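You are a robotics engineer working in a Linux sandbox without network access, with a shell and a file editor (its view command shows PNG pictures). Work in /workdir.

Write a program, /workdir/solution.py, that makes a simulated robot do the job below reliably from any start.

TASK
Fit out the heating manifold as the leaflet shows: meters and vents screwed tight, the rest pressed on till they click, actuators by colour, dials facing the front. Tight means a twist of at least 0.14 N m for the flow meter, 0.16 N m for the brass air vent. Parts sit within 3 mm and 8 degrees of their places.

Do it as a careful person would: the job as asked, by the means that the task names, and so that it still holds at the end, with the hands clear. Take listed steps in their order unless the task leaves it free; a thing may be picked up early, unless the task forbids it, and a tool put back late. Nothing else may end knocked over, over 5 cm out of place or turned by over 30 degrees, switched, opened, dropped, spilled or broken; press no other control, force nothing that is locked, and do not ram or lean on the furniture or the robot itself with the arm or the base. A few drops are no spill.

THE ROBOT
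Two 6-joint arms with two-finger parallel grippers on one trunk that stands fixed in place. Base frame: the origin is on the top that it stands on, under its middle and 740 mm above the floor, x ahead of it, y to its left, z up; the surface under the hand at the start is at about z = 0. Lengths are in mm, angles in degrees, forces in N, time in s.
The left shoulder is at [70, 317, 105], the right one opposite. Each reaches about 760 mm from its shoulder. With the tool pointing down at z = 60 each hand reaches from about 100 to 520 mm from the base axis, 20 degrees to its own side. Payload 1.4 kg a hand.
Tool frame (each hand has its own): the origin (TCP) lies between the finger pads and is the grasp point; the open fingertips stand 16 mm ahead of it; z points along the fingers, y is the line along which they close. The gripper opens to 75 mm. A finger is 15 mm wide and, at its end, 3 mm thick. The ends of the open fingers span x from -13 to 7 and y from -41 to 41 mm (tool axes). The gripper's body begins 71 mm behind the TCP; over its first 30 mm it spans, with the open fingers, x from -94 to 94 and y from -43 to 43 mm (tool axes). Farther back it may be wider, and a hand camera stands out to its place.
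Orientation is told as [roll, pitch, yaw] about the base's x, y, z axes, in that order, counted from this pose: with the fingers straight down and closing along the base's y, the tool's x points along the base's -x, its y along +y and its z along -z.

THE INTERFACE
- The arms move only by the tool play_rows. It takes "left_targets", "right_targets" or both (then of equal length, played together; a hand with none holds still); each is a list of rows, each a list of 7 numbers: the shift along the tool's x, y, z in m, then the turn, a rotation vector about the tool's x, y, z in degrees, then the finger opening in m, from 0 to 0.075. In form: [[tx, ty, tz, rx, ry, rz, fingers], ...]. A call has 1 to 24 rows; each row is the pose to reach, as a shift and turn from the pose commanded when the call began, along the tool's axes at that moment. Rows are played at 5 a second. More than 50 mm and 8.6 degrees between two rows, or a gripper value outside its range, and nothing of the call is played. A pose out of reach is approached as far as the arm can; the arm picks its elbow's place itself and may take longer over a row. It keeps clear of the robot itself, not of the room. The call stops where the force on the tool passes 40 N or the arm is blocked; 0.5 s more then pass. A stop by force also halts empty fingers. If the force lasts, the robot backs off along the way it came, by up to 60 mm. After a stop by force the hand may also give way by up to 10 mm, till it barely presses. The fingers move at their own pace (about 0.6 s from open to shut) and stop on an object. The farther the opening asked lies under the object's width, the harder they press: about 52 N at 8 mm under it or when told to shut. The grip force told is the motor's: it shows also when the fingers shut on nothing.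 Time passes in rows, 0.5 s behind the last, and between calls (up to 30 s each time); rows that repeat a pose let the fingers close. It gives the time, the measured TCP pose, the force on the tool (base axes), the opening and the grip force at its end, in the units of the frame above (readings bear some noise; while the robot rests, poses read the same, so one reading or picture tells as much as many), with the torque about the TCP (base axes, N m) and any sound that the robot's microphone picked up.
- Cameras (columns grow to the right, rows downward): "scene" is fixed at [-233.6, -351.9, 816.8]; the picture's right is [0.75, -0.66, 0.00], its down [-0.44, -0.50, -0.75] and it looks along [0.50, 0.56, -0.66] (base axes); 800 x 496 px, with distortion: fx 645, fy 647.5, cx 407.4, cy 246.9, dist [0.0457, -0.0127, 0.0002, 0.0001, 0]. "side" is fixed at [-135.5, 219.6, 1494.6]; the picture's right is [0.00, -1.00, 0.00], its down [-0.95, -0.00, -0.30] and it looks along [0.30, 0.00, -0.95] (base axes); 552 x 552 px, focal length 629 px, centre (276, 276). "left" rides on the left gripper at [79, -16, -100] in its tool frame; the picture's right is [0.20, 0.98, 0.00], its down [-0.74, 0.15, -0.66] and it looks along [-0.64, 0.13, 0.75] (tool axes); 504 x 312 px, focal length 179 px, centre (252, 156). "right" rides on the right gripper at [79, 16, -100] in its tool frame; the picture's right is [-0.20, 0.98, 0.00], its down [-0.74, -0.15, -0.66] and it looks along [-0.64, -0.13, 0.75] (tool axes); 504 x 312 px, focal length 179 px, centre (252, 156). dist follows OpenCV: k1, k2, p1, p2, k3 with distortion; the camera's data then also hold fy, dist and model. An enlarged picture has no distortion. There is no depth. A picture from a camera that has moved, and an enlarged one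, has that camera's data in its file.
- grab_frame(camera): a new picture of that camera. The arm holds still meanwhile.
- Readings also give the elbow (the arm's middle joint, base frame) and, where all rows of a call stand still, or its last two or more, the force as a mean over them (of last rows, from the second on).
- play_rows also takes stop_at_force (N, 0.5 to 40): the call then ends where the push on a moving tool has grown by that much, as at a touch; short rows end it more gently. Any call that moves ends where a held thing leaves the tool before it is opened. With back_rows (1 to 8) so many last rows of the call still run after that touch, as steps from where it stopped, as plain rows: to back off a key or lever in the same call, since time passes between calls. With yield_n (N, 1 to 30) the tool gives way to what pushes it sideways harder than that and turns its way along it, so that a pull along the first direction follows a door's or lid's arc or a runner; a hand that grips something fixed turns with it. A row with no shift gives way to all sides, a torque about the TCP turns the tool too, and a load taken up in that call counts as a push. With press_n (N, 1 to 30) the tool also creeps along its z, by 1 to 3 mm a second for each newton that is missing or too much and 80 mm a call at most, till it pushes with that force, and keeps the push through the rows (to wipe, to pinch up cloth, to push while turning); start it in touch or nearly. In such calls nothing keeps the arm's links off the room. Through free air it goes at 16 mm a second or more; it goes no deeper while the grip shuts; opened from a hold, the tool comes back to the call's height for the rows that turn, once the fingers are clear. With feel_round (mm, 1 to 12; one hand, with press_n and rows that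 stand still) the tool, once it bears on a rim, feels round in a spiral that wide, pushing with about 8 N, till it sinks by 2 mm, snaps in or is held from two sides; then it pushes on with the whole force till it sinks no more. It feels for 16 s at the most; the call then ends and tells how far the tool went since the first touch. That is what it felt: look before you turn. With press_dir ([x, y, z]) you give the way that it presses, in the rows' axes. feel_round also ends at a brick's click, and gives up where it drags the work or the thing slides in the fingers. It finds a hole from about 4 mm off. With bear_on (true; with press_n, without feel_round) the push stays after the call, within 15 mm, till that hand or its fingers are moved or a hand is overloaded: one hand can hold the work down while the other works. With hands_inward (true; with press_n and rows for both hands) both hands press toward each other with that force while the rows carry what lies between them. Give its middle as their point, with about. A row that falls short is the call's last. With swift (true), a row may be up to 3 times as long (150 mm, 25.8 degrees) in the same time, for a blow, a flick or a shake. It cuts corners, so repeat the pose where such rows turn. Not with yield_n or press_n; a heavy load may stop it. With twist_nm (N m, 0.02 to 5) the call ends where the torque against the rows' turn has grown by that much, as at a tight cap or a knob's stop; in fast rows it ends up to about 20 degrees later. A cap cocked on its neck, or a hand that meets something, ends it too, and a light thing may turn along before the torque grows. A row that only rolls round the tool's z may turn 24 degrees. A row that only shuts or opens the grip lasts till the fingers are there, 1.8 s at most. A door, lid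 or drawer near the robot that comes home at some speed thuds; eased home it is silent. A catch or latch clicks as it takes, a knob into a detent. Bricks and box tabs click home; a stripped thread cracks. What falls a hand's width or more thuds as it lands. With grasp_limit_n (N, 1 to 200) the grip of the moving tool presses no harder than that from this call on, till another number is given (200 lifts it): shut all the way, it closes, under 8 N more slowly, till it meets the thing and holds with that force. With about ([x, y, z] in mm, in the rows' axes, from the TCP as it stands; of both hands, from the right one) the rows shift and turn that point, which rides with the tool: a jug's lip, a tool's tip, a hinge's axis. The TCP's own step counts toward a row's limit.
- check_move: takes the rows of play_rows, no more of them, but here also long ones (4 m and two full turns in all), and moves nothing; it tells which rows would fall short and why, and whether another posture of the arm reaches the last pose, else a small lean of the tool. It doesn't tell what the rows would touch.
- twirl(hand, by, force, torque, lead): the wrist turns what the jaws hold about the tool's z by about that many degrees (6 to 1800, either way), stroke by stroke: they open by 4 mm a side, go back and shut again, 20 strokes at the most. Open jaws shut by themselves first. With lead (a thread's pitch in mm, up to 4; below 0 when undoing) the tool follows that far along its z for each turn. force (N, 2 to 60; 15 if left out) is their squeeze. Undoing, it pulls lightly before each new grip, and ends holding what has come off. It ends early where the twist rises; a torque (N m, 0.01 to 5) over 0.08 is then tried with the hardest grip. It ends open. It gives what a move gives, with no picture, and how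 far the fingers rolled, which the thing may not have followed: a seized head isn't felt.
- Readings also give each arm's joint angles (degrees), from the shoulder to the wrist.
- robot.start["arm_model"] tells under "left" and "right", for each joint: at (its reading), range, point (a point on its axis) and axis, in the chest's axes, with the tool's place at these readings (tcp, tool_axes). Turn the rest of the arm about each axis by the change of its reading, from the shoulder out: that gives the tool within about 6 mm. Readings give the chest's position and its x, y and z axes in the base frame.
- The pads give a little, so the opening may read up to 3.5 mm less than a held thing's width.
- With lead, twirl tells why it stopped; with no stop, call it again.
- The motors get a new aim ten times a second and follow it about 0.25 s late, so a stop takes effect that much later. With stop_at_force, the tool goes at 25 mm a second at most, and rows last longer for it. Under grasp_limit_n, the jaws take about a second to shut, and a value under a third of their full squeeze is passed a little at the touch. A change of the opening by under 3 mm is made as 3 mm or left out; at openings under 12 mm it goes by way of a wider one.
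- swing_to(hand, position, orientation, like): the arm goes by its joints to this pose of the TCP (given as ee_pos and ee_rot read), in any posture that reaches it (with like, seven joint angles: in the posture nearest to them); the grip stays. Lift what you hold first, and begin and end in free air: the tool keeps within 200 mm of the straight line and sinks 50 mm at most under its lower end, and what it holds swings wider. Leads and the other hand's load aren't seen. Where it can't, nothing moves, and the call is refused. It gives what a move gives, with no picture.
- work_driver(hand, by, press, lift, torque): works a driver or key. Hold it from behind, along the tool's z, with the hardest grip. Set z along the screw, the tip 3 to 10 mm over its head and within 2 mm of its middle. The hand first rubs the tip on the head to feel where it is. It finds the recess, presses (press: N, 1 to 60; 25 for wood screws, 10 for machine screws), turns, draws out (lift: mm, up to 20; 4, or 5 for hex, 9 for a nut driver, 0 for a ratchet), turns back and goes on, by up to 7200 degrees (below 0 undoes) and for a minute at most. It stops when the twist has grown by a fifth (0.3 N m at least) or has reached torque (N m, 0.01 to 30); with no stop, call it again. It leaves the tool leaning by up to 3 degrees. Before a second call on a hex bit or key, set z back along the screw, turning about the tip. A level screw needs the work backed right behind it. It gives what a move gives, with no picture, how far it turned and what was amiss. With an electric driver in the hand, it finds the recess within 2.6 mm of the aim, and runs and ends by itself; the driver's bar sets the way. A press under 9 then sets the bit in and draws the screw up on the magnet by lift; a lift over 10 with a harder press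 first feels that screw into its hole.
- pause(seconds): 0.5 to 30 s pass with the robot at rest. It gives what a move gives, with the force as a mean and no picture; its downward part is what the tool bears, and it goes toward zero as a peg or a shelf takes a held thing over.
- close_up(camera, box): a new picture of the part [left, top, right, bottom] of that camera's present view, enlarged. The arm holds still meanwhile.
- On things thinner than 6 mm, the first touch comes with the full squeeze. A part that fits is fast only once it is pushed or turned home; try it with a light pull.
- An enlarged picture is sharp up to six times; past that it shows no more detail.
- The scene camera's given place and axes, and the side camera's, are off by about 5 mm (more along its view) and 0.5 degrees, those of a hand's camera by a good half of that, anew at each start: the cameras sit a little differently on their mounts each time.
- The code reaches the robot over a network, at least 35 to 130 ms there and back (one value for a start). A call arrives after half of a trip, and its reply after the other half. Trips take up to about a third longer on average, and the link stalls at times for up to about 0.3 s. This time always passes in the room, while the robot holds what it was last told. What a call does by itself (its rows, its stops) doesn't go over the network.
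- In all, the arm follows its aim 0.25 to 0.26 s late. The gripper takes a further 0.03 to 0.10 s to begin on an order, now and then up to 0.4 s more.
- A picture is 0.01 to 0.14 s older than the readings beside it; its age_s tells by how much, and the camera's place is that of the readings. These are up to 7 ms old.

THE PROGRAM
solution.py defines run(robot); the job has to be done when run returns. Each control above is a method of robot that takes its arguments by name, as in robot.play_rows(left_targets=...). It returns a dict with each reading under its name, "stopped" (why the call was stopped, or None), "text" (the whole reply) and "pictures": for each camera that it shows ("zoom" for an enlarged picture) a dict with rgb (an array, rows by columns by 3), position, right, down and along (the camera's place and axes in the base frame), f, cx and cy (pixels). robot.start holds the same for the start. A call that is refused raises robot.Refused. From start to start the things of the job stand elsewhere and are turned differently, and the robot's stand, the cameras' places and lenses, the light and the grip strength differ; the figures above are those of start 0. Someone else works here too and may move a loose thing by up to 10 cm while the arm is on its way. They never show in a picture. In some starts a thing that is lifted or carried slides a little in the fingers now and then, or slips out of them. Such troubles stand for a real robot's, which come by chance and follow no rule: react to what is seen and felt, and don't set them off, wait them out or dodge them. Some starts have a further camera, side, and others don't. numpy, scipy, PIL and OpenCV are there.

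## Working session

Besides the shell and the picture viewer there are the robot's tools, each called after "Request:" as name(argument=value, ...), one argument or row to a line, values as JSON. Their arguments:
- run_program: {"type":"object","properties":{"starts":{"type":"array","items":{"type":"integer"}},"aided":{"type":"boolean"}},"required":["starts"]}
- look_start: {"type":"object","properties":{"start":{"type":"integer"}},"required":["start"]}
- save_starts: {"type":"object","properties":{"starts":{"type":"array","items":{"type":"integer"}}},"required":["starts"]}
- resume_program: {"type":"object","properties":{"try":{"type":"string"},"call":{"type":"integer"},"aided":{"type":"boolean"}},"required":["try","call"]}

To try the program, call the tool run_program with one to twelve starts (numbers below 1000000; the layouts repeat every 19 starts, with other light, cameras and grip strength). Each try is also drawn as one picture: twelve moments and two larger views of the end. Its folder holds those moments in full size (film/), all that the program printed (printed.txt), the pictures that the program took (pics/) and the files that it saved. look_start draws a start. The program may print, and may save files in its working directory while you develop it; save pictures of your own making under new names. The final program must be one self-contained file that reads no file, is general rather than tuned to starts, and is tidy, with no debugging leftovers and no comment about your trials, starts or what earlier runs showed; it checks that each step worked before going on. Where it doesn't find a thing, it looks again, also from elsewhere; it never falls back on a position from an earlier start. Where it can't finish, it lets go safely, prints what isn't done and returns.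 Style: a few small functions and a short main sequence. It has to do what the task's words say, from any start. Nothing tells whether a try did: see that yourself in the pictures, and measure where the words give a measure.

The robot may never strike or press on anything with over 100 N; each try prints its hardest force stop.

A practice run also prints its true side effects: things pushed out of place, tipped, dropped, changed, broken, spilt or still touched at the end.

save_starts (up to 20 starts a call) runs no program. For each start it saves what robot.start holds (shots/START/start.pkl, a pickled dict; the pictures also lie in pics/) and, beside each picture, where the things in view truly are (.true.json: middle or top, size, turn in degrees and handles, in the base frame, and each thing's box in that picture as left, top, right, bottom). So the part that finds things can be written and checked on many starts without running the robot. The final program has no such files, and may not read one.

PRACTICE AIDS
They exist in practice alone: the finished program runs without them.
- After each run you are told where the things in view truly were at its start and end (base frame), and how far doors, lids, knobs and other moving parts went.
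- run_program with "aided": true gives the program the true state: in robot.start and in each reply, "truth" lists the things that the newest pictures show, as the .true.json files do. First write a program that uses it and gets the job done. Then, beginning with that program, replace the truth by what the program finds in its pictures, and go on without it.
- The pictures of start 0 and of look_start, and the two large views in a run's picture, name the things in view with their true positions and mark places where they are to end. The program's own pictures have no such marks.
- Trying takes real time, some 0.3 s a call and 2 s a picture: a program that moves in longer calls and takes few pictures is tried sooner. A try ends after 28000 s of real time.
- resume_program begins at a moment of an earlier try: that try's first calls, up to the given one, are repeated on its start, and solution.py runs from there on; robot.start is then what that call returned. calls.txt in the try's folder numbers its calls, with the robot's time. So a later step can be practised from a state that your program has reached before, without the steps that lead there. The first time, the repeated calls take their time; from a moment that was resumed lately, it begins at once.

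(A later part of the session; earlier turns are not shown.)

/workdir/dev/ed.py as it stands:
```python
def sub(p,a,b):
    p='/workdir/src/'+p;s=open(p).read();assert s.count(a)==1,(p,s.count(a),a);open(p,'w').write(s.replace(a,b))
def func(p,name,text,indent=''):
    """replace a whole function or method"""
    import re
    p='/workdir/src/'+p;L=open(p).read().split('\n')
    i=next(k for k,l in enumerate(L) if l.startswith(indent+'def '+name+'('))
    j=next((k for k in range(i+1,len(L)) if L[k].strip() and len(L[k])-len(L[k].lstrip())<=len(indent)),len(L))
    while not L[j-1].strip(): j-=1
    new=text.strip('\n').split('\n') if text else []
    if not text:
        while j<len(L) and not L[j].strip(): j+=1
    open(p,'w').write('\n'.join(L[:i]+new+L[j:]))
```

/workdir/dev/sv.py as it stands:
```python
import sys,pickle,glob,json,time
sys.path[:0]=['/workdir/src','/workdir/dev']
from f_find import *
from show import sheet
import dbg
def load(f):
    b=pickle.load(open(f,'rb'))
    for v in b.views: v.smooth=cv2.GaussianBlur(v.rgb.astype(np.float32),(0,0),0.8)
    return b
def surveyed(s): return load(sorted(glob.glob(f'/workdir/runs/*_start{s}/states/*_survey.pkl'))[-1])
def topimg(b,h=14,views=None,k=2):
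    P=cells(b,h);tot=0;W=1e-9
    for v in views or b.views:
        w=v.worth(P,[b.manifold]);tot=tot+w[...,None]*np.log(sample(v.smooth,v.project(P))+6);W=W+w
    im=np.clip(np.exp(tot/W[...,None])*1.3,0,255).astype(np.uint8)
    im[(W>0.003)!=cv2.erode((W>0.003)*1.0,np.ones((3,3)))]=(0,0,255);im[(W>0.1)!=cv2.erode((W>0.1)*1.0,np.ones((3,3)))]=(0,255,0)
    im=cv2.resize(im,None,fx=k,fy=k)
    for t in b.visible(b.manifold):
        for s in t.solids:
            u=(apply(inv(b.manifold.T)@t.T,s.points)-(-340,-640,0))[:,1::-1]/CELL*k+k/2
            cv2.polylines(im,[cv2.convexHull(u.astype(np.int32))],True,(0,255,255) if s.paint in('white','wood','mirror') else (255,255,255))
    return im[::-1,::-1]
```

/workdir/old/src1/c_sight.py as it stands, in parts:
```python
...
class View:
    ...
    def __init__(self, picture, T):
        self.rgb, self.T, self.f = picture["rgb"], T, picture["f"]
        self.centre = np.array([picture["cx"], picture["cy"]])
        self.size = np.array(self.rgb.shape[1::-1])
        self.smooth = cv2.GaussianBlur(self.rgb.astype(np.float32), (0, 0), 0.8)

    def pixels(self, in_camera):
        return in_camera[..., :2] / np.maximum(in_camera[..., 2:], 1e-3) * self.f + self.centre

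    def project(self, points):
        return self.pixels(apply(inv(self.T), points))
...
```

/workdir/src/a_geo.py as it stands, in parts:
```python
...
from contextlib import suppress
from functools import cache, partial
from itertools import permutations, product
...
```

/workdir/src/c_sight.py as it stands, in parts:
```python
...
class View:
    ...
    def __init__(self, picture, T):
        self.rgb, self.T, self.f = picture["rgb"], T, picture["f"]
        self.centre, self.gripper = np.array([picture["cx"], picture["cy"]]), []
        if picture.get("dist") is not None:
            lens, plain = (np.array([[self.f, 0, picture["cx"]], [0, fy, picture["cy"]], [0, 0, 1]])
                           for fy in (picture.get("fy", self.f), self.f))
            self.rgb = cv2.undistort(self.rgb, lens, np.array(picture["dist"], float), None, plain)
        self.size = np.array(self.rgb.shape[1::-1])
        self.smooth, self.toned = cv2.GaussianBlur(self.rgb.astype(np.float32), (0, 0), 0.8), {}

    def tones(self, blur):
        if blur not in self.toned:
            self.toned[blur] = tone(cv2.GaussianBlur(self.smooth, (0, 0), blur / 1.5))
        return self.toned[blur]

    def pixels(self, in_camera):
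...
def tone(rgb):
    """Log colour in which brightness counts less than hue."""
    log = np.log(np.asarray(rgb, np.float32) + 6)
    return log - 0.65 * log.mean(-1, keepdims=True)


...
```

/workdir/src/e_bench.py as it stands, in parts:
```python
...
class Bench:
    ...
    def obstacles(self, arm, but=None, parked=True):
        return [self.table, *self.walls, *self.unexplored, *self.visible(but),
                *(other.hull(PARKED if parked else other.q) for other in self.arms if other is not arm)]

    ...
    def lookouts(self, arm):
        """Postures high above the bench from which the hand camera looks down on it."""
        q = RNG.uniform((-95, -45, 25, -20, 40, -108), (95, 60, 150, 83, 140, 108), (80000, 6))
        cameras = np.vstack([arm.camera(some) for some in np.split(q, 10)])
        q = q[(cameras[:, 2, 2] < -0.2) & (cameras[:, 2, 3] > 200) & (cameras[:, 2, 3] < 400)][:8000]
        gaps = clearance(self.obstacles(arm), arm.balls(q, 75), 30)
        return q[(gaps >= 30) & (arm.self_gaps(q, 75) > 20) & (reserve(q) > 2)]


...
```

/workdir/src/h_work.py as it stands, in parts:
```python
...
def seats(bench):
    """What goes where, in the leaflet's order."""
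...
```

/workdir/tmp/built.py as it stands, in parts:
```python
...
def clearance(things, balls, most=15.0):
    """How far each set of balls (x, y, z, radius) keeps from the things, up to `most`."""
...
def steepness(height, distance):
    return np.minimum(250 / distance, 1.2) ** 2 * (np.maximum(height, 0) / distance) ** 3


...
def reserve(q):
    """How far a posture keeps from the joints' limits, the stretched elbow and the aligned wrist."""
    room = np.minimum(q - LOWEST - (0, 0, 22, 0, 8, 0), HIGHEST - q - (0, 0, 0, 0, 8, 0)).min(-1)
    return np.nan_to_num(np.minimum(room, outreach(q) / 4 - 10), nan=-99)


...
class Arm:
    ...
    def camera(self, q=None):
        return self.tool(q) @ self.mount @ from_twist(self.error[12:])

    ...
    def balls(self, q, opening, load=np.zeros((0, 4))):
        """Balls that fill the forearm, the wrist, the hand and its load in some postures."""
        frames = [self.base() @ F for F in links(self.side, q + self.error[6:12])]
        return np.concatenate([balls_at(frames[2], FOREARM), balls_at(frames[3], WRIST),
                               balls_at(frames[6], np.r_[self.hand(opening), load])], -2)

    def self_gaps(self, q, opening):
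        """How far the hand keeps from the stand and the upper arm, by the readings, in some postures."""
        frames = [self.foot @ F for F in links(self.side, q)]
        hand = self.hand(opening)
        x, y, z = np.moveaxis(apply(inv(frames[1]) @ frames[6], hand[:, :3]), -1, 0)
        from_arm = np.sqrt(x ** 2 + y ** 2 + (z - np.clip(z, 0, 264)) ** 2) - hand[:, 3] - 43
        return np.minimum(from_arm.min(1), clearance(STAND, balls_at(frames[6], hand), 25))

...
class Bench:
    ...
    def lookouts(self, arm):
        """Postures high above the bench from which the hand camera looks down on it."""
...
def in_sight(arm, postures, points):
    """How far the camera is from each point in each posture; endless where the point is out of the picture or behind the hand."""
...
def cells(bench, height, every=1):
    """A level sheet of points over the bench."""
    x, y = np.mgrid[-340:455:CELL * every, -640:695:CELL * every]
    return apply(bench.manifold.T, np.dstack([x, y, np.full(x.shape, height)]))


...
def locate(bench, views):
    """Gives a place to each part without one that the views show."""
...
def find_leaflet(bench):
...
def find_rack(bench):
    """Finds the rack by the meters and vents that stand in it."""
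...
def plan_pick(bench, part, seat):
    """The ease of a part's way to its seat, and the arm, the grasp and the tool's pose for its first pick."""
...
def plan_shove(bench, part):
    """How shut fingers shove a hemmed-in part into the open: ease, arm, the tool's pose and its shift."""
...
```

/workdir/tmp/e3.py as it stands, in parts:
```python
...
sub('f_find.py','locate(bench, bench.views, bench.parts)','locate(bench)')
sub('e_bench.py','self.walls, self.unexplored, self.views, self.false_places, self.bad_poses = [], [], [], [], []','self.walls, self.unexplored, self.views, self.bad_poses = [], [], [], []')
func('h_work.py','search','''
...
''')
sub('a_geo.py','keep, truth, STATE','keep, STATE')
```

```bash
cd /workdir; cat > tmp/mem.py <<'E'
import sys,time,tracemalloc,resource
sys.path[:0]=['/workdir/src','/workdir/dev']
from sv import *
from h_work import *
print('base',resource.getrusage(0).ru_maxrss//1024)
b=surveyed(223)
print('loaded',resource.getrusage(0).ru_maxrss//1024,len(b.views))
tracemalloc.start()
def m(name,f):
    tracemalloc.reset_peak();a=tracemalloc.get_traced_memory()[0];t=time.time();r=f();c,p=tracemalloc.get_traced_memory()
    print(name,'peak',(p-a)>>20,'kept',(c-a)>>20,'t',round(time.time()-t,1),'rss',resource.getrusage(0).ru_maxrss//1024);return r
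arm=b.arms[0]
pool=m('lookouts',lambda:b.lookouts(arm))
flat=cells(b,10,12).reshape(-1,3)
m('gains',lambda:np.vstack([steepness(arm.camera(some)[:, 2, 3:] - flat[:, 2], in_sight(arm, some, flat)).astype(np.float32) for some in np.array_split(pool, 16)]))
S=seats(b)
for k in (0,4,10,14,16):
    p=[p for p in b.parts if p.name==S[k][0]][0]
    m('plan '+p.name,lambda:plan_pick(b,p,S[k][1]))
    if k in(4,16): m('shove',lambda:plan_shove(b,p))
for p in b.parts: p.T=None
m('leaflet',lambda:find_leaflet(b));m('rack',lambda:find_rack(b));m('locate',lambda:locate(b,b.views))
E
python tmp/mem.py
```

```text
base 95
loaded 199 44
lookouts peak 120 kept 0 t 0.6 rss 368
gains peak 32 kept 11 t 0.4 rss 368
plan meter peak 2 kept 0 t 0.5 rss 368
plan collar peak 14 kept 0 t 0.8 rss 368
shove peak 92 kept 0 t 9.5 rss 368
plan green actuator peak 4 kept 0 t 0.6 rss 368
plan blue handle peak 8 kept 0 t 1.2 rss 368
plan dial peak 31 kept 0 t 1.2 rss 368
shove peak 55 kept 0 t 5.8 rss 368
leaflet 0.35 [ 220. -385.    0.    0.    0.   -2.]
leaflet peak 20 kept 11 t 1.9 rss 368
rack 1.65 0.57 [ 100.4 -318.6    0.1   -0.    -0.1   -3. ]
rack peak 19 kept 0 t 1.5 rss 368
    collar [ 248. -130.   15.] 0.86 0.54 511
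    collar [335.  47.  15.] 0.82 0.66 578
    collar [509.  23.  15.] 0.00 0.00 0
    collar [ 32. 102.  15.] 0.92 0.62 615
    collar [240. 389.  15.] 0.92 0.57 610
    collar [ 307. -736.   15.] 0.00 0.00 0
    collar [ 406. -733.   15.] 0.00 0.00 0
    collar [ 248. -130.   15.] 0.66 0.57 395
    collar [335.  47.  15.] 0.67 0.61 399
    collar [509.  23.  15.] 0.57 0.28 175
    collar [ 32. 102.  15.] 0.72 0.54 368
    collar [240. 389.  15.] 0.63 0.50 389
    collar [ 307. -736.   15.] 0.00 0.00 0
    collar [ 406. -733.   15.] 0.00 0.00 0
    green actuator [270. 155.  45.] 0.77 0.50 641
    green actuator [447. 284.  15.] 0.00 0.00 0
    green actuator [422.  98.  15.] 0.00 0.00 0
    green actuator [143. -97.  15.] 0.00 0.00 0
    green actuator [222. 278.  15.] 0.00 0.00 0
    green actuator [ 188. -202.   15.] 0.00 0.00 0
    green actuator [279. 152.  30.] 0.24 0.07 85
    green actuator [216. 263.  30.] 0.00 0.00 0
    green actuator [438. 284.  30.] 0.40 0.03 30
    green actuator [219. 269.  30.] 0.00 0.00 0
    green actuator [416.  98.  30.] 0.49 0.06 74
    green actuator [596.  41.  30.] 0.00 0.00 0
    green actuator [143. -94.  30.] 0.00 0.00 0
    green actuator [285. 155.  15.] 0.00 0.00 0
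    green actuator [219. 272.  15.] 0.00 0.00 0
    green actuator [210. 254.  45.] 0.00 0.00 0
    green actuator [416. 101.  45.] 0.27 0.09 75
    green actuator [438. 287.  45.] 0.24 0.03 25
    green actuator [587.  35.  45.] 0.23 0.08 69
    green actuator [285. 158.  45.] 0.00 0.00 0
    yellow actuator [426. 314.  45.] 0.00 0.00 0
    yellow actuator [438. 113.  45.] 0.00 0.00 0
    yellow actuator [447. 284.  15.] 0.00 0.00 0
    yellow actuator [422.  98.  15.] 0.00 0.00 0
    yellow actuator [143. -97.  15.] 0.00 0.00 0
    yellow actuator [222. 278.  15.] 0.00 0.00 0
    yellow actuator [ 188. -202.   15.] 0.00 0.00 0
    yellow actuator [432. 317.  30.] 0.78 0.65 740
    yellow actuator [447. 119.  30.] 0.67 0.46 474
    yellow actuator [438. 284.  30.] 0.78 0.64 734
    yellow actuator [219. 269.  30.] 0.00 0.00 0
    yellow actuator [416.  98.  30.] 0.68 0.51 568
    yellow actuator [596.  41.  30.] 0.00 0.00 0
    yellow actuator [143. -94.  30.] 0.00 0.00 0
    yellow actuator [423. 314.  15.] 0.18 0.02 16
    yellow actuator [210. 254.  45.] 0.00 0.00 0
    yellow actuator [416. 101.  45.] 0.00 0.00 0
    yellow actuator [438. 287.  45.] 0.18 0.03 23
    yellow actuator [587.  35.  45.] 0.00 0.00 0
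    yellow actuator [285. 158.  45.] 0.00 0.00 0
    purple actuator [569.  32.  45.] 0.79 0.57 732
    purple actuator [210. 254.  45.] 0.00 0.00 0
    purple actuator [447. 284.  15.] 0.00 0.00 0
    purple actuator [422.  98.  15.] 0.00 0.00 0
    purple actuator [143. -97.  15.] 0.00 0.00 0
    purple actuator [222. 278.  15.] 0.00 0.00 0
    purple actuator [ 188. -202.   15.] 0.00 0.00 0
    purple actuator [578.  38.  30.] 0.45 0.25 319
    purple actuator [219. 269.  30.] 0.00 0.00 0
    purple actuator [438. 284.  30.] 0.31 0.01 6
    purple actuator [219. 269.  30.] 0.00 0.00 0
    purple actuator [416.  98.  30.] 0.49 0.05 66
    purple actuator [596.  41.  30.] 0.45 0.25 331
    purple actuator [143. -94.  30.] 0.00 0.00 0
    purple actuator [590.  38.  15.] 0.24 0.08 70
    purple actuator [222. 278.  15.] 0.00 0.00 0
    purple actuator [210. 254.  45.] 0.00 0.00 0
    purple actuator [416. 101.  45.] 0.27 0.08 63
    purple actuator [438. 287.  45.] 0.25 0.01 5
    purple actuator [587.  35.  45.] 0.23 0.08 70
    purple actuator [285. 158.  45.] 0.00 0.00 0
    orange actuator [438. 113.  45.] 0.00 0.00 0
    orange actuator [ 242. -115.   45.] 0.00 0.00 0
    orange actuator [423. 314.  45.] 0.00 0.00 0
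    orange actuator [326.  50.  45.] 0.00 0.00 0
    orange actuator [ 29. 105.  45.] 0.00 0.00 0
    orange actuator [447. 284.  15.] 0.00 0.00 0
    orange actuator [422.  98.  15.] 0.00 0.00 0
    orange actuator [143. -97.  15.] 0.00 0.00 0
    orange actuator [222. 278.  15.] 0.00 0.00 0
    orange actuator [ 188. -202.   15.] 0.00 0.00 0
    orange actuator [447. 119.  30.] 0.69 0.63 616
    orange actuator [432. 317.  30.] 0.76 0.55 572
    orange actuator [ 248. -121.   30.] 0.00 0.00 0
    orange actuator [332.  47.  30.] 0.00 0.00 0
    orange actuator [506.  23.  30.] 0.00 0.00 0
    orange actuator [438. 284.  30.] 0.76 0.55 572
    orange actuator [219. 269.  30.] 0.00 0.00 0
    orange actuator [416.  98.  30.] 0.70 0.68 720
    orange actuator [596.  41.  30.] 0.00 0.00 0
    orange actuator [143. -94.  30.] 0.00 0.00 0
    orange actuator [ 242. -112.   15.] 0.00 0.00 0
    orange actuator [423. 314.  15.] 0.17 0.02 14
    orange actuator [512.  29.  15.] 0.00 0.00 0
    orange actuator [341.  50.  15.] 0.00 0.00 0
    orange actuator [240. 386.  15.] 0.00 0.00 0
    orange actuator [210. 254.  45.] 0.00 0.00 0
    orange actuator [416. 101.  45.] 0.19 0.03 23
    orange actuator [438. 287.  45.] 0.18 0.03 21
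    orange actuator [587.  35.  45.] 0.00 0.00 0
    orange actuator [285. 158.  45.] 0.00 0.00 0
    red handle [ 248. -130.   15.] 0.46 0.22 178
    red handle [335.  47.  15.] 0.48 0.30 226
    red handle [509.  23.  15.] 0.81 0.58 382
    red handle [ 32. 102.  15.] 0.43 0.22 190
    red handle [240. 389.  15.] 0.47 0.27 227
    red handle [ 248. -130.   15.] 0.51 0.43 263
    red handle [335.  47.  15.] 0.50 0.50 269
    red handle [509.  23.  15.] 0.56 0.53 273
    red handle [ 32. 102.  15.] 0.38 0.30 182
    red handle [240. 389.  15.] 0.44 0.39 239
    red handle [ 248. -130.   15.] 0.53 0.39 258
    red handle [335.  47.  15.] 0.50 0.53 280
    red handle [509.  23.  15.] 0.64 0.57 306
    red handle [ 32. 102.  15.] 0.40 0.36 216
    red handle [240. 389.  15.] 0.47 0.38 257
    blue handle [222. 275.  15.] 0.95 0.72 711
    blue handle [222. 275.  15.] 0.70 0.63 495
    blue handle [222. 275.  15.] 0.74 0.65 508
  found blue handle [221. 283.   9.] 674.01
  found purple actuator [585.  35.  26.] 580.56
  found yellow actuator [441. 302.  20.] 577.35
  found collar [ 22. 102.  11.] 568.33
  found collar [242. 402.  11.] 562.92
  found orange actuator [429. 102.  21.] 503.31
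  found green actuator [283. 158.  25.] 490.63
  found collar [333.  53.  10.] 476.11
  found collar [ 249. -121.   10.] 438.78
  found red handle [514.  33.   8.] 307.50
    dial [143. -97.  15.] 0.65 0.74 392
    dial [ 188. -202.   15.] 0.62 0.72 418
    dial [ 737. -341.   15.] 0.00 0.00 0
    dial [ 295. -802.   15.] 0.00 0.00 0
    dial [ 731. -116.   15.] 0.00 0.00 0
    dial [ 595. -802.   15.] 0.64 0.75 129
    dial [404.  95.  60.] 0.47 0.45 160
    dial [578.  35.  60.] 0.00 0.00 0
    dial [207. 251.  60.] 0.53 0.19 69
    dial [279. 155.  60.] 0.00 0.00 0
    dial [ 671. -334.   60.] 0.31 0.07 31
    dial [  62. -405.   60.] 0.00 0.00 0
  found dial [ 204. -198.    7.] 258.01
  found dial [ 139. -109.    7.] 252.77
locate peak 194 kept 181 t 83.5 rss 432
```

```bash
cd /workdir; cp -r src old/src_ctx_1545; grep -n "toned" -r src dev | cut -c1-160; cat > tmp/e.py <<'E'
import sys;sys.path[:0]=['/workdir/dev']
from ed import *
sub('a_geo.py','from functools import cache, partial','from functools import cache, lru_cache, partial')
sub('c_sight.py','''        self.smooth, self.toned = cv2.GaussianBlur(self.rgb.astype(np.float32), (0, 0), 0.8), {}

    def tones(self, blur):
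        if blur not in self.toned:
            self.toned[blur] = tone(cv2.GaussianBlur(self.smooth, (0, 0), blur / 1.5))
        return self.toned[blur]
''','''        self.smooth = cv2.GaussianBlur(self.rgb.astype(np.float32), (0, 0), 0.8)

    @lru_cache(16)
    def tones(self, blur):
        return tone(cv2.GaussianBlur(self.smooth, (0, 0), blur / 1.5))
''')
sub('e_bench.py','''        gaps = clearance(self.obstacles(arm), arm.balls(q, 75), 30)
        return q[(gaps >= 30) & (arm.self_gaps(q, 75) > 20) & (reserve(q) > 2)]
''','''        things = self.obstacles(arm)
        free = [(clearance(things, arm.balls(some, 75), 30) >= 30) & (arm.self_gaps(some, 75) > 20)
                for some in np.array_split(q, 10)]
        return q[np.concatenate(free) & (reserve(q) > 2)]
''')
E
python tmp/e.py; python tmp/mem.py | grep peak
```

```text
src/c_sight.py:16:        self.smooth, self.toned = cv2.GaussianBlur(self.rgb.astype(np.float32), (0, 0), 0.8), {}
src/c_sight.py:19:        if blur not in self.toned:
src/c_sight.py:20:            self.toned[blur] = tone(cv2.GaussianBlur(self.smooth, (0, 0), blur / 1.5))
src/c_sight.py:21:        return self.toned[blur]
dev/dbg.py:20:        import copy;v=copy.copy(view);v.smooth=None;v.toned={};pickle.dump((v,[t.T for t in things]),open(f"snaps/{STATE['calls']:04d}.pkl",'wb'))
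dev/dbg.py:27:    for v in b.views: v.smooth=None;v.toned={}
lookouts peak 24 kept 0 t 0.6 rss 227
gains peak 32 kept 11 t 0.4 rss 236
plan meter peak 2 kept 0 t 0.5 rss 236
plan collar peak 14 kept 0 t 0.7 rss 236
shove peak 92 kept 0 t 8.3 rss 315
plan green actuator peak 4 kept 0 t 0.5 rss 315
plan blue handle peak 8 kept 0 t 1.0 rss 315
plan dial peak 31 kept 0 t 1.0 rss 315
shove peak 55 kept 0 t 5.2 rss 315
leaflet peak 20 kept 11 t 1.8 rss 315
rack peak 19 kept 0 t 1.3 rss 315
locate peak 43 kept 19 t 83.4 rss 315grep: src/__pycache__/c_sight.cpython-313.pyc: binary file matches
grep: dev/__pycache__/dbg.cpython-313.pyc: binary file matches
```

```bash
cd /workdir; rm -rf runs/*/pics; cat solution.py
```

```text
import sys;sys.path[:0]=['/workdir/dev']
from x3 import run
```

Request:
run_program(
  starts=[224,225,226,227,229,242],
)

```text
start 224: the program ran to its end; ended at 3036 s after 1521 calls; force stops 0; side effects: none; picture: runs/075_start224/film.png
truly, at the start (base frame, mm): flow meter middle [262.0, -409.0, 53.0], turned -90.0 degrees; flow meter middle [262.0, -475.0, 53.0], turned -90.0 degrees; flow meter middle [262.0, -541.0, 53.0], turned -90.0 degrees; flow meter middle [326.0, -409.0, 53.0], turned -90.0 degrees; red locking collar middle [201.0, -1.0, 11.0], turned -146.0 degrees; red locking collar middle [548.0, 77.0, 11.0], turned -132.0 degrees; red locking collar middle [43.0, 90.0, 11.0], turned -172.0 degrees; red locking collar middle [352.0, 277.0, 11.0], turned 52.0 degrees; brass air vent middle [326.0, -475.0, 52.0], turned -90.0 degrees; brass air vent middle [326.0, -541.0, 52.0], turned -90.0 degrees; green actuator middle [311.0, 84.0, 21.0], turned 11.0 degrees; yellow actuator middle [271.0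, 242.0, 26.0], turned -94.0 degrees; purple actuator middle [450.0, 105.0, 26.0], turned -78.0 degrees; orange actuator middle [384.0, 180.0, 26.0], turned -109.0 degrees; red valve handle middle [200.0, 68.0, 9.0], turned 20.0 degrees; blue valve handle middle [423.0, 241.0, 9.0], turned 8.0 degrees
truly, at the end (base frame, mm): flow meter middle [285.0, -140.0, 121.0], turned -59.0 degrees; flow meter middle [285.0, -90.0, 121.0], turned -14.0 degrees; flow meter middle [285.0, -190.0, 121.0], turned -56.0 degrees; flow meter middle [285.0, -240.0, 121.0], turned -55.0 degrees; red locking collar middle [285.0, -90.0, 95.0], turned -175.0 degrees; red locking collar middle [285.0, -190.0, 95.0], turned 64.0 degrees; red locking collar middle [285.0, -240.0, 95.0], turned 82.0 degrees; red locking collar middle [285.0, -140.0, 95.0], turned 67.0 degrees; brass air vent middle [375.0, -306.0, 160.0], turned -54.0 degrees; brass air vent middle [285.0, -306.0, 120.0], turned -38.0 degrees; green actuator middle [375.0, -90.0, 156.0], turned 155.0 degrees; yellow actuator middle [375.0, -140.0, 156.0], turned -97.0 degrees; purple actuator middle [375.0, -190.0, 156.0], turned -109.0 degrees; orange actuator middle [375.0, -240.0, 156.0], turned -65.0 degrees; red valve handle middle [285.0, 32.0, 104.0], turned 88.0 degrees; blue valve handle middle [375.0, 32.0, 144.0], turned 92.0 degrees
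steps 18 [] calls 1521 MB 442 cpu 260 []

start 225: the program ran to its end; ended at 6813 s after 2646 calls; force stops 0; side effects: none; picture: runs/075_start225/film.png
truly, at the start (base frame, mm): flow meter middle [165.0, -481.0, 53.0], turned -112.0 degrees; flow meter middle [141.0, -542.0, 53.0], turned -112.0 degrees; flow meter middle [116.0, -603.0, 53.0], turned -112.0 degrees; flow meter middle [225.0, -505.0, 53.0], turned -112.0 degrees; red locking collar middle [446.0, -74.0, 11.0], turned -51.0 degrees; red locking collar middle [207.0, 138.0, 11.0], turned -172.0 degrees; red locking collar middle [225.0, -228.0, 11.0], turned 165.0 degrees; red locking collar middle [223.0, -33.0, 11.0], turned -163.0 degrees; brass air vent middle [200.0, -566.0, 52.0], turned -112.0 degrees; brass air vent middle [175.0, -627.0, 52.0], turned -112.0 degrees; green actuator middle [363.0, -7.0, 21.0], turned 175.0 degrees; yellow actuator middle [295.0, 136.0, 21.0], turned 38.0 degrees; purple actuator middle [562.0, -37.0, 26.0], turned -60.0 degrees; orange actuator middle [406.0, 117.0, 26.0], turned -75.0 degrees; red valve handle middle [537.0, 229.0, 9.0], turned -157.0 degrees; blue valve handle middle [119.0, -83.0, 9.0], turned -65.0 degrees
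truly, at the end (base frame, mm): 
steps 12 ['11 FAILED'] calls 2646 MB 575 cpu 1454 ['524 the collar has not been seen', '614 the collar has not been seen', '721 the collar has not been seen', '799 the fingers are held up', '916 the collar has not been seen', '1028 the collar is not where it wa', '1118 the collar has not been seen', '1223 the collar has not been seen', '1336 the collar has not been seen']

start 226: the program ran to its end; ended at 3206 s after 1666 calls; force stops 0; side effects: none; picture: runs/075_start226/film.png
truly, at the start (base frame, mm): flow meter middle [193.0, 87.0, 53.0], turned -118.0 degrees; flow meter middle [163.0, 29.0, 53.0], turned -118.0 degrees; flow meter middle [132.0, -30.0, 53.0], turned -118.0 degrees; flow meter middle [250.0, 57.0, 53.0], turned -118.0 degrees; red locking collar middle [115.0, 551.0, 11.0], turned -114.0 degrees; red locking collar middle [299.0, 813.0, 11.0], turned -179.0 degrees; red locking collar middle [142.0, 266.0, 11.0], turned 98.0 degrees; red locking collar middle [583.0, 592.0, 11.0], turned 161.0 degrees; brass air vent middle [219.0, -1.0, 52.0], turned -118.0 degrees; brass air vent middle [188.0, -59.0, 52.0], turned -118.0 degrees; green actuator middle [298.0, 512.0, 26.0], turned -123.0 degrees; yellow actuator middle [276.0, 651.0, 21.0], turned 14.0 degrees; purple actuator middle [486.0, 487.0, 21.0], turned -86.0 degrees; orange actuator middle [403.0, 568.0, 26.0], turned -105.0 degrees; red valve handle middle [216.0, 742.0, 9.0], turned -22.0 degrees; blue valve handle middle [442.0, 736.0, 9.0], turned 115.0 degrees
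truly, at the end (base frame, mm): flow meter middle [285.0, 260.0, 121.0], turned 18.0 degrees; flow meter middle [285.0, 310.0, 121.0], turned 47.0 degrees; flow meter middle [285.0, 210.0, 121.0], turned 21.0 degrees; flow meter middle [285.0, 160.0, 121.0], turned 4.0 degrees; red locking collar middle [285.0, 310.0, 95.0], turned -141.0 degrees; red locking collar middle [285.0, 260.0, 95.0], turned -14.0 degrees; red locking collar middle [285.0, 160.0, 95.0], turned -47.0 degrees; red locking collar middle [285.0, 210.0, 95.0], turned 157.0 degrees; brass air vent middle [285.0, 94.0, 120.0], turned 10.0 degrees; brass air vent middle [375.0, 94.0, 160.0], turned 2.0 degrees; green actuator middle [375.0, 310.0, 156.0], turned -61.0 degrees; yellow actuator middle [375.0, 260.0, 156.0], turned 132.0 degrees; purple actuator middle [375.0, 210.0, 156.0], turned 119.0 degrees; orange actuator middle [375.0, 160.0, 156.0], turned -149.0 degrees; red valve handle middle [285.0, 432.0, 104.0], turned 90.0 degrees; blue valve handle middle [375.0, 432.0, 144.0], turned 89.0 degrees
steps 18 [] calls 1666 MB 480 cpu 290 ['801 stopped in row 23 (left hand):', '1057 the green is not where it was', '1558 stopped in row 7 (right hand)']

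start 227: the program ran to its end; ended at 3019 s after 1542 calls; force stops 0; side effects: none; picture: runs/075_start227/film.png
truly, at the start (base frame, mm): flow meter middle [203.0, -217.0, 53.0], turned -84.0 degrees; flow meter middle [210.0, -283.0, 53.0], turned -84.0 degrees; flow meter middle [217.0, -349.0, 53.0], turned -84.0 degrees; flow meter middle [266.0, -211.0, 53.0], turned -84.0 degrees; red locking collar middle [614.0, 434.0, 11.0], turned 164.0 degrees; red locking collar middle [328.0, 365.0, 11.0], turned -67.0 degrees; red locking collar middle [185.0, 322.0, 11.0], turned 118.0 degrees; red locking collar middle [336.0, 294.0, 11.0], turned 173.0 degrees; brass air vent middle [273.0, -276.0, 52.0], turned -84.0 degrees; brass air vent middle [280.0, -342.0, 52.0], turned -84.0 degrees; green actuator middle [417.0, 257.0, 26.0], turned -101.0 degrees; yellow actuator middle [297.0, 528.0, 21.0], turned 61.0 degrees; purple actuator middle [452.0, 324.0, 26.0], turned -110.0 degrees; orange actuator middle [258.0, 344.0, 26.0], turned -63.0 degrees; red valve handle middle [152.0, 424.0, 9.0], turned -157.0 degrees; blue valve handle middle [566.0, 342.0, 9.0], turned 44.0 degrees
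truly, at the end (base frame, mm): flow meter middle [285.0, 60.0, 121.0], turned -71.0 degrees; flow meter middle [285.0, -40.0, 121.0], turned 52.0 degrees; flow meter middle [285.0, 10.0, 121.0], turned 77.0 degrees; flow meter middle [285.0, 110.0, 121.0], turned -28.0 degrees; red locking collar middle [285.0, -40.0, 95.0], turned -16.0 degrees; red locking collar middle [285.0, 110.0, 95.0], turned -65.0 degrees; red locking collar middle [285.0, 10.0, 95.0], turned 106.0 degrees; red locking collar middle [285.0, 60.0, 95.0], turned -22.0 degrees; brass air vent middle [285.0, -106.0, 120.0], turned -123.0 degrees; brass air vent middle [375.0, -106.0, 160.0], turned -54.0 degrees; green actuator middle [375.0, 110.0, 156.0], turned -73.0 degrees; yellow actuator middle [375.0, 60.0, 156.0], turned 111.0 degrees; purple actuator middle [375.0, 10.0, 156.0], turned -151.0 degrees; orange actuator middle [375.0, -40.0, 156.0], turned 174.0 degrees; red valve handle middle [285.0, 232.0, 104.0], turned 91.0 degrees; blue valve handle middle [375.0, 232.0, 144.0], turned 91.0 degrees
steps 18 [] calls 1542 MB 475 cpu 246 ['1282 the red handle has turned in ']

start 229: the program ran to its end; ended at 2894 s after 1496 calls; force stops 0; side effects: none; picture: runs/075_start229/film.png
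truly, at the start (base frame, mm): flow meter middle [313.0, 130.0, 53.0], turned -107.0 degrees; flow meter middle [294.0, 67.0, 53.0], turned -107.0 degrees; flow meter middle [274.0, 4.0, 53.0], turned -107.0 degrees; flow meter middle [374.0, 111.0, 53.0], turned -107.0 degrees; red locking collar middle [296.0, 691.0, 11.0], turned -148.0 degrees; red locking collar middle [125.0, 426.0, 11.0], turned 54.0 degrees; red locking collar middle [226.0, 485.0, 11.0], turned -59.0 degrees; red locking collar middle [186.0, 767.0, 11.0], turned -169.0 degrees; brass air vent middle [355.0, 48.0, 52.0], turned -107.0 degrees; brass air vent middle [336.0, -15.0, 52.0], turned -107.0 degrees; green actuator middle [322.0, 517.0, 26.0], turned -56.0 degrees; yellow actuator middle [384.0, 804.0, 21.0], turned -3.0 degrees; purple actuator middle [445.0, 557.0, 21.0], turned 51.0 degrees; orange actuator middle [448.0, 659.0, 26.0], turned -78.0 degrees; red valve handle middle [536.0, 404.0, 9.0], turned -78.0 degrees; blue valve handle middle [87.0, 620.0, 9.0], turned -126.0 degrees
truly, at the end (base frame, mm): flow meter middle [285.0, 260.0, 121.0], turned -11.0 degrees; flow meter middle [285.0, 410.0, 121.0], turned 17.0 degrees; flow meter middle [285.0, 360.0, 121.0], turned -24.0 degrees; flow meter middle [285.0, 310.0, 121.0], turned -41.0 degrees; red locking collar middle [285.0, 360.0, 95.0], turned 137.0 degrees; red locking collar middle [285.0, 410.0, 95.0], turned 146.0 degrees; red locking collar middle [285.0, 260.0, 95.0], turned 80.0 degrees; red locking collar middle [285.0, 310.0, 95.0], turned -79.0 degrees; brass air vent middle [285.0, 194.0, 120.0], turned -87.0 degrees; brass air vent middle [375.0, 194.0, 160.0], turned -50.0 degrees; green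 actuator middle [375.0, 410.0, 156.0], turned -104.0 degrees; yellow actuator middle [375.0, 360.0, 156.0], turned -115.0 degrees; purple actuator middle [375.0, 310.0, 156.0], turned -85.0 degrees; orange actuator middle [375.0, 260.0, 156.0], turned 150.0 degrees; red valve handle middle [285.0, 532.0, 104.0], turned 90.0 degrees; blue valve handle middle [375.0, 532.0, 144.0], turned 89.0 degrees
steps 18 [] calls 1496 MB 483 cpu 281 ['826 the green is not where it was']

start 242: the program ran to its end; ended at 4222 s after 1580 calls; force stops 3, the hardest at 58 N; side effects: none; picture: runs/075_start242/film.png
truly, at the start (base frame, mm): flow meter middle [324.0, -413.0, 53.0], turned -93.0 degrees; flow meter middle [321.0, -479.0, 53.0], turned -93.0 degrees; flow meter middle [317.0, -545.0, 53.0], turned -93.0 degrees; flow meter middle [388.0, -416.0, 53.0], turned -93.0 degrees; red locking collar middle [242.0, 394.0, 11.0], turned 169.0 degrees; red locking collar middle [21.0, 100.0, 11.0], turned -2.0 degrees; red locking collar middle [248.0, -124.0, 11.0], turned -103.0 degrees; red locking collar middle [332.0, 48.0, 11.0], turned -51.0 degrees; brass air vent middle [385.0, -482.0, 52.0], turned -93.0 degrees; brass air vent middle [381.0, -548.0, 52.0], turned -93.0 degrees; green actuator middle [282.0, 154.0, 26.0], turned -95.0 degrees; yellow actuator middle [441.0, 294.0, 21.0], turned 116.0 degrees; purple actuator middle [581.0, 33.0, 26.0], turned -125.0 degrees; orange actuator middle [428.0, 98.0, 21.0], turned 41.0 degrees; red valve handle middle [512.0, 31.0, 9.0], turned -114.0 degrees; blue valve handle middle [220.0, 279.0, 9.0], turned -114.0 degrees
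truly, at the end (base frame, mm): flow meter middle [285.0, -90.0, 121.0], turned 51.0 degrees; flow meter middle [285.0, -140.0, 121.0], turned 17.0 degrees; flow meter middle [285.0, -190.0, 121.0], turned 18.0 degrees; flow meter middle [285.0, -240.0, 121.0], turned -32.0 degrees; red locking collar middle [242.0, 394.0, 11.0], turned 169.0 degrees; red locking collar middle [285.0, -140.0, 95.0], turned -111.0 degrees; red locking collar middle [285.0, -90.0, 95.0], turned -161.0 degrees; red locking collar middle [332.0, 48.0, 11.0], turned -51.0 degrees; brass air vent middle [385.0, -482.0, 52.0], turned -93.0 degrees; brass air vent middle [381.0, -548.0, 52.0], turned -93.0 degrees; green actuator middle [282.0, 154.0, 26.0], turned -95.0 degrees; yellow actuator middle [330.0, 172.0, 21.0], turned -137.0 degrees; purple actuator middle [581.0, 33.0, 26.0], turned -125.0 degrees; orange actuator middle [469.0, 71.0, 21.0], turned -44.0 degrees; red valve handle middle [512.0, 31.0, 9.0], turned -114.0 degrees; blue valve handle middle [220.0, 279.0, 9.0], turned -114.0 degrees
steps 7 ['6 FAILED'] calls 1580 MB 550 cpu 1058 ['509 the collar has not been seen', '690 the collar has not been seen', '821 the collar is not where it was', '855 stopped in row 16 (left hand):', '861 the collar is not where it was', '961 the collar has not been seen', '1061 the collar has not been seen', '1171 the collar has not been seen', '1209 the collar is not where it wa']
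```

```bash
cd /workdir; cat dev/lg.sh; grep -n "SETBACK" runs/075_start225/log.txt | cut -c1-150 | head -30; grep -n "found" runs/075_start225/log.txt | head -20;  grep -n "SETBACK" runs/075_start242/log.txt | cut -c1-150 | head -30; grep -n "found" runs/075_start242/log.txt | head -20
```

```text
#!/bin/bash
# lg.sh run lo hi [extra grep -v]
r=$1; [ "$r" = last ] && r=$(ls /workdir/runs | tail -1)
awk -v a=${2:-0} -v b=${3:-99999} '$1>=a && $1<=b' /workdir/runs/$r/log.txt | grep -v -E "${4:-  miss|   back|^ *[0-9]+     [a-z]}" | cut -c1-${5:-160}
756: 524 !! SETBACK the collar has not been seen
1187: 614 !! SETBACK the collar has not been seen
1589: 721 !! SETBACK the collar has not been seen
1673: 799 !! SETBACK the fingers are held up
2097: 916 !! SETBACK the collar has not been seen
2227:1028 !! SETBACK the collar is not where it was
2290:1118 !! SETBACK the collar has not been seen
2600:1223 !! SETBACK the collar has not been seen
2849:1336 !! SETBACK the collar has not been seen
3018:1591 !! SETBACK the green actuator is not where it was
3115:1668 !! SETBACK the fingers are held up
3553:1762 !! SETBACK the green actuator has not been seen
3987:1862 !! SETBACK the green actuator has not been seen
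4136:1950 !! SETBACK the fingers are held up
4330:1997 !! SETBACK the green actuator has turned in the fingers
4365:2051 !! SETBACK the fingers are held up
4699:2158 !! SETBACK the yellow actuator has not been seen
5112:2262 !! SETBACK the yellow actuator has not been seen
5503:2373 !! SETBACK the yellow actuator has not been seen
5822:2502 !! SETBACK the yellow actuator is not where it was
5829:2510 !! SETBACK the yellow actuator is not where it was
5962:2572 !! SETBACK something lies under the yellow actuator
5972:2587 !! SETBACK something lies under the yellow actuator
5982:2603 !! SETBACK something lies under the yellow actuator
5992:2619 !! SETBACK something lies under the yellow actuator
6002:2634 !! SETBACK something lies under the yellow actuator
144: 126   found blue handle [116. -54.   9.] 431.87
248: 126   found dial [ 431. -535.    7.] 265.00
249: 126   found dial [ 297. -442.    7.] 236.59
497: 190   found dial [ 431. -536.    7.] 318.35
498: 190   found dial [ 297. -442.    6.] 209.06
899: 548   found blue handle [139. -87.   9.] 662.00
900: 548   found red handle [551. 264.   9.] 262.22
901: 548   found collar [439. -70.  11.] 228.77
1295: 641   found purple actuator [579.  -2.  26.] 576.83
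1296: 641   found yellow actuator [285. 162.  21.] 346.44
1297: 641   found orange actuator [397. 131.  26.] 223.31
1298: 641   found green actuator [356.   7.  21.] 144.97
1415: 721   found purple actuator [579.  -2.  26.] 187.04
1416: 721   found blue handle [106. -57.   9.] 133.28
1504: 721   found dial [ 430. -537.    7.] 287.55
1505: 721   found dial [ 296. -443.    7.] 226.06
1609: 748   found collar [198. 144.  11.] 616.81
1610: 748   found collar [ 185. -691.   16.] 43.97
1772: 825   found collar [ 247. -259.   11.] 510.24
1773: 825   found blue handle [132. -50.   9.] 255.14
812: 509 !! SETBACK the collar has not been seen
1413: 690 !! SETBACK the collar has not been seen
1606: 821 !! SETBACK the collar is not where it was
1653: 855 !! SETBACK stopped in row 16 (left hand): the force on the tool passed its limit at 58 N (the readings are from after the stop); the command
1659: 861 !! SETBACK the collar is not where it was
2072: 961 !! SETBACK the collar has not been seen
2463:1061 !! SETBACK the collar has not been seen
2943:1171 !! SETBACK the collar has not been seen
3046:1209 !! SETBACK the collar is not where it was
3581:1308 !! SETBACK the collar has not been seen
4033:1420 !! SETBACK the collar has not been seen
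4338:1533 !! SETBACK the collar has not been seen
4375:1578 !! SETBACK stopped in row 4 (left hand): the force on the tool passed its limit at 40 N (the readings are from after the stop); the commande
238: 116   found dial [ 18. 340.   7.] 121.78
239: 116   found dial [  5. 388.   7.] 98.65
532: 180   found dial [ 214. -235.    7.] 175.79
533: 180   found dial [  4. 316.   7.] 86.69
941: 536   found collar [249. 357.  11.] 518.34
942: 536   found purple actuator [596.   2.  25.] 499.78
943: 536   found yellow actuator [449. 261.  21.] 378.36
944: 536   found orange actuator [436.  67.  21.] 355.14
945: 536   found collar [ 261. -159.   11.] 113.78
997: 536   found dial [ -14. -488.    7.] 79.84
1154: 620   found collar [ 260. -159.   11.] 297.51
1262: 620   found dial [ 215. -235.    7.] 287.42
1263: 620   found dial [ -3. 407.   7.] 129.15
1487: 719   found collar [30. 99. 11.] 556.41
1488: 719   found collar [250. 351.  11.] 176.62
1489: 719   found green actuator [421. -23.  21.] 137.72
1490: 719   found red handle [ 346. -749.    9.] 75.49
1519: 719   found dial [ 394. -722.   36.] 34.78
1635: 846   found collar [340.  14.  11.] 263.40
1636: 846   found blue handle [229. 244.   9.] 192.23
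```

View /workdir/runs/075_start225/film.png

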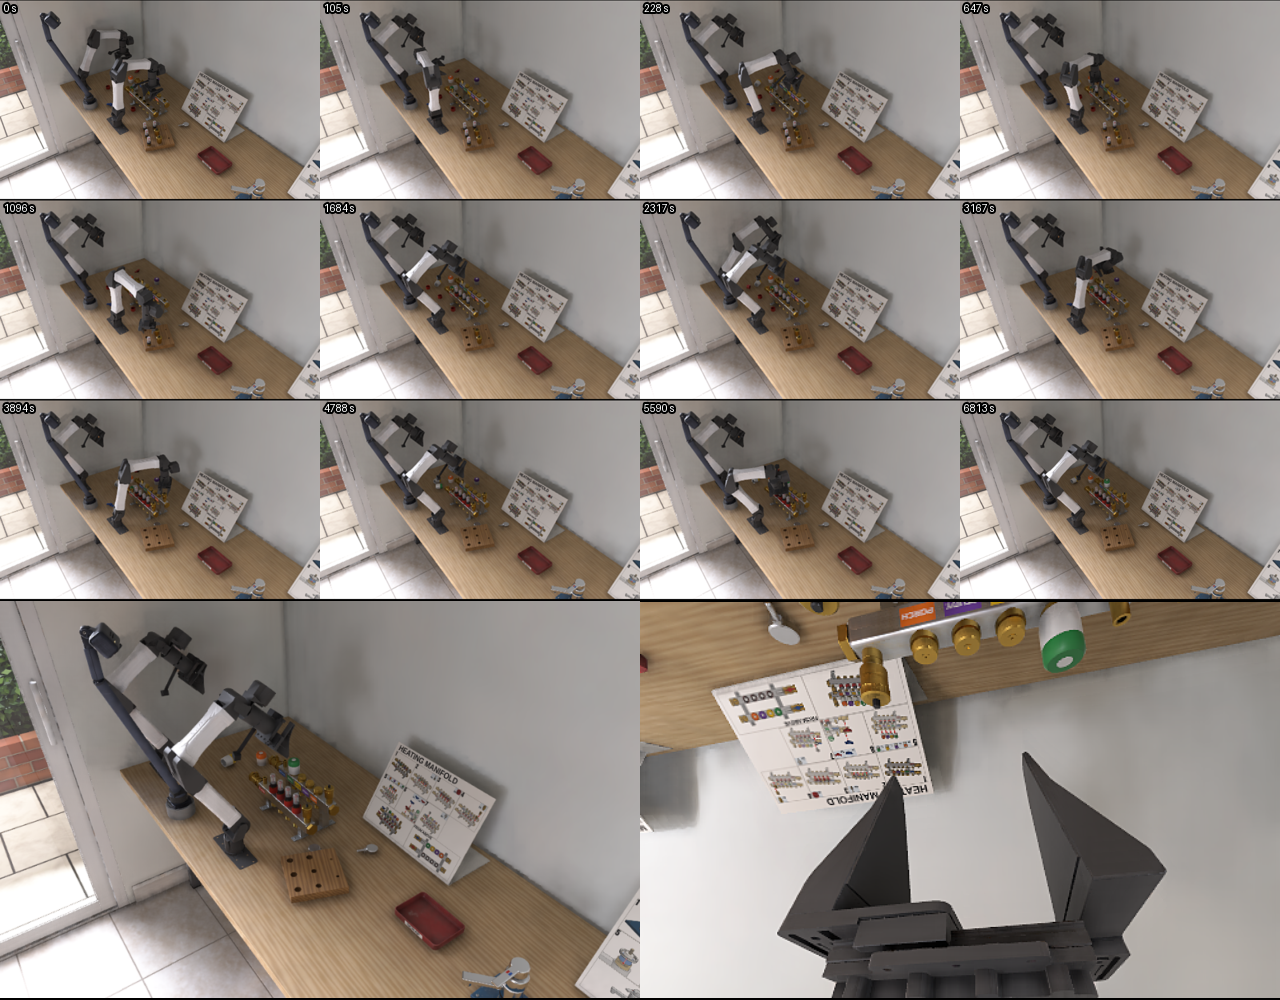

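```bash
cd /workdir; for s in 225 242 224; do echo == $s; head -60 runs/075_start$s/log.txt | grep -v -E "^ *[0-9]+     [a-z]" | cut -c1-210 | head -28; done; grep -n "DBG" src/e_bench.py | cut -c1-220
```

```text
== 225
   1 manifold 0.50 0.74 [ 299.4 -231.7]
   5   sight 0.47 [14.2 11.9 10.2  5.7  9.   6.3]
   5   fit [0.]
   7   sight 0.52 [  9.1 -11.5  -7.9   5.1  -6.5  -0.6]
   7   fit [0.1 0.2]
   9   sight 0.64 [ -3.    2.9 -17.5  -9.7  -1.2  -0.4]
   9   fit [0.9 1.5 0.9]
  12   sight 0.56 [-70.7  22.1  36.1  -0.5   2.7   6.6]
  12   fit [2.5 1.8 0.6 1.4]
  15   sight 0.14 [-6.9  0.9  9.3  3.1 -2.6  4.9]
  17   sight 0.87 [25.4 31.5  3.2  2.  -5.9 -4.5]
  17   fit [4.8 1.9 1.2 2.  3.6]
  20   sight 0.35 [-26.5 -20.4 -10.9  -1.7  -2.4  -7.4]
  23   sight 0.56 [-14.5   5.9   3.4  -2.    3.8   4.3]
  23   fit [5.8 2.5 0.7 1.5 4.9 6.1]
  25   sight 0.49 [-12.3  29.9  27.    4.9  -0.3  -2.1]
  25   fit [8.1 3.3 2.2 3.6 4.2 5.  1.9]
  28   sight 0.40 [-27.1   2.4  -1.9   2.6   2.4   1.5]
  31   sight 0.94 [-5.4 31.1 -4.6  5.2  1.2 -1.1]
  31   fit [8.1 2.  2.8 2.7 3.6 6.6 3.  1.6]
  33   sight 0.94 [  9.8  25.7 -16.    2.2   0.7  -0.4]
  33   fit [7.5 2.4 2.8 2.2 3.6 6.5 4.3 1.4 5.8]
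  35   sight 0.95 [-22.   25.8   4.3   2.9   0.4   0.4]
  35   fit [7.2 4.2 3.2 4.4 2.2 6.3 4.9 1.8 5.2 1.5]
  38   sight 0.44 [ 6.7 14.5  8.9  2.5 -4.1 -5.4]
  40   sight 0.89 [33.9 -8.2  6.8 -2.1  0.9 -2. ]
  40   fit [0.]
  43   sight 0.89 [ 8.   4.5 12.3  1.3 -0.2 -0. ]
== 242
   1 manifold 0.62 0.80 [ 295.1 -199.3]
   5   sight 0.49 [17.8  6.8 -5.3  0.9  1.3  4.9]
   5   fit [0.]
   7   sight 0.51 [-2.7 12.6 -4.4  1.2 -1.2  0.9]
   7   fit [0.1 0.1]
   9   sight 0.65 [ 13.3 -19.9  43.2   1.4  -6.8  -0.9]
   9   fit [0.4 0.3 2.4]
  12   sight 0.54 [22.5  9.1  9.8 -0.6  4.2  2.6]
  12   fit [0.5 0.8 2.5 0.6]
  15   sight 0.59 [  7.4 -18.5  17.    2.1   1.8   0.6]
  15   fit [0.4 1.4 3.4 0.9 3. ]
  17   sight 0.45 [ 12.3 -23.   -3.   -4.2  -1.1   3.5]
  17   fit [0.9 0.9 5.1 2.3 1.7 2.9]
  20   sight 0.53 [-12.1 -13.8  -7.3  -3.4   2.3   1. ]
  20   fit [0.5 0.8 7.5 1.1 2.1 2.  0.8]
  20    route 18 -3.60 14.07
  23   sight 0.64 [ 3.7 10.3 30.6  0.8 -7.8 -4.4]
  23   fit [ 2.   1.1  7.8  2.3  2.   0.9  1.7 11.4]
  25   sight 0.94 [-42.3 -27.8   8.1  -0.1  -0.7  -0.2]
  25   fit [5.9 3.  8.8 3.5 1.6 0.6 3.4 6.8 9.8]
  27   sight 0.92 [-21.1 -32.8  30.   -1.    1.1   1.5]
  27   fit [7.8 3.5 6.9 5.3 2.3 0.8 3.9 3.9 9.7 4. ]
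  30   sight 0.87 [-46.1   1.8  -3.6  -0.2   3.2  -2.8]
  30   fit [0.]
  33   sight 0.84 [  9.4   5.  -14.5   3.1  -1.5   1. ]
  33   fit [0.1 0.1]
  36   sight 0.87 [ 0.5 -4.8 -0.9 -0.2 -0.1 -0.4]
  36   fit [0.2 0.2 0.1]
== 224
   1 manifold 0.72 0.94 [ 283.4 -145.3]
   5   sight 0.87 [  9.6 -11.  -15.3  -3.3   1.2   0.3]
   5   fit [0.]
   8   sight 0.83 [ -6.   -5.5 -10.5  -1.1   0.1  -1.6]
   8   fit [0.1 0.1]
  11   sight 0.92 [-1.9  3.1 -0.6 -0.2  0.2  0.1]
  11   fit [0.2 0.1 0.1]
  14   sight 0.82 [ 1.7  0.6 -2.6 -1.  -0.3 -0.8]
  14   fit [0.2 0.3 0.2 0.2]
  17   sight 0.89 [-0.7 -2.9  0.7 -0.6  0.2 -0.2]
  17   fit [0.3 0.3 0.1 0.2 0.2]
  20   sight 0.87 [-0.3 -2.5  2.8  0.   0.5  0.5]
  20   fit [0.2 0.3 0.1 0.3 0.3 0.3]
  22   sight 0.84 [-0.9  5.3 -3.   0.5 -0.1 -0.3]
  22   fit [0.3 0.3 0.2 0.2 0.3 0.4 0.4]
  24   sight 0.93 [-0.  -0.3  0.4  0.1  0.   0.4]
  24   fit [0.3 0.4 0.2 0.2 0.3 0.4 0.5 0.2]
  26   sight 0.84 [-1.7 -2.1 -0.4 -0.5  0.2  0. ]
  26   fit [0.3 0.4 0.2 0.2 0.2 0.4 0.5 0.2 0.3]
  29   sight 0.86 [-2.3 -2.  -1.  -0.4  0.5  0. ]
  29   fit [0.3 0.4 0.2 0.2 0.2 0.5 0.5 0.3 0.3 0.3]
  33   sight 0.90 [ 21.2 -12.1   7.3  -1.5  -2.5   0.6]
  33   fit [0.]
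  36   sight 0.89 [-6.1  9.2 -3.1  2.1 -0.6 -0.8]
  36   fit [0.  0.1]
  39   sight 0.92 [-0.8 -0.8 -1.2 -0.1  0.4 -0.4]
  39   fit [0.2 0.2 0.2]
  41   sight 0.94 [ 0.4  4.2  0.6  0.6 -0.1  0.1]
68:        log("   route", k, *best[:2]) if k > 15 else 0  # DBG
128:    log("   carry", *route_margins(arm, things, route, 36), apply(arm.tool(route) @ arm.hold, arm.held.middle)[:, 2].round())  # DBG
160:    log("manifold", round(best[0], 2), round(_, 2), manifold.T[:2, 3])  # DBG
172:    log("  sight", round(support, 2), to_twist(inv(view.T) @ bench.manifold.T @ inv(T) @ view.T))  # DBG
186:    log("  fit", np.sqrt((misfit(arm.error)[:-18].reshape(len(postures), -1) ** 2).mean(1)).round(2))  # DBG
```

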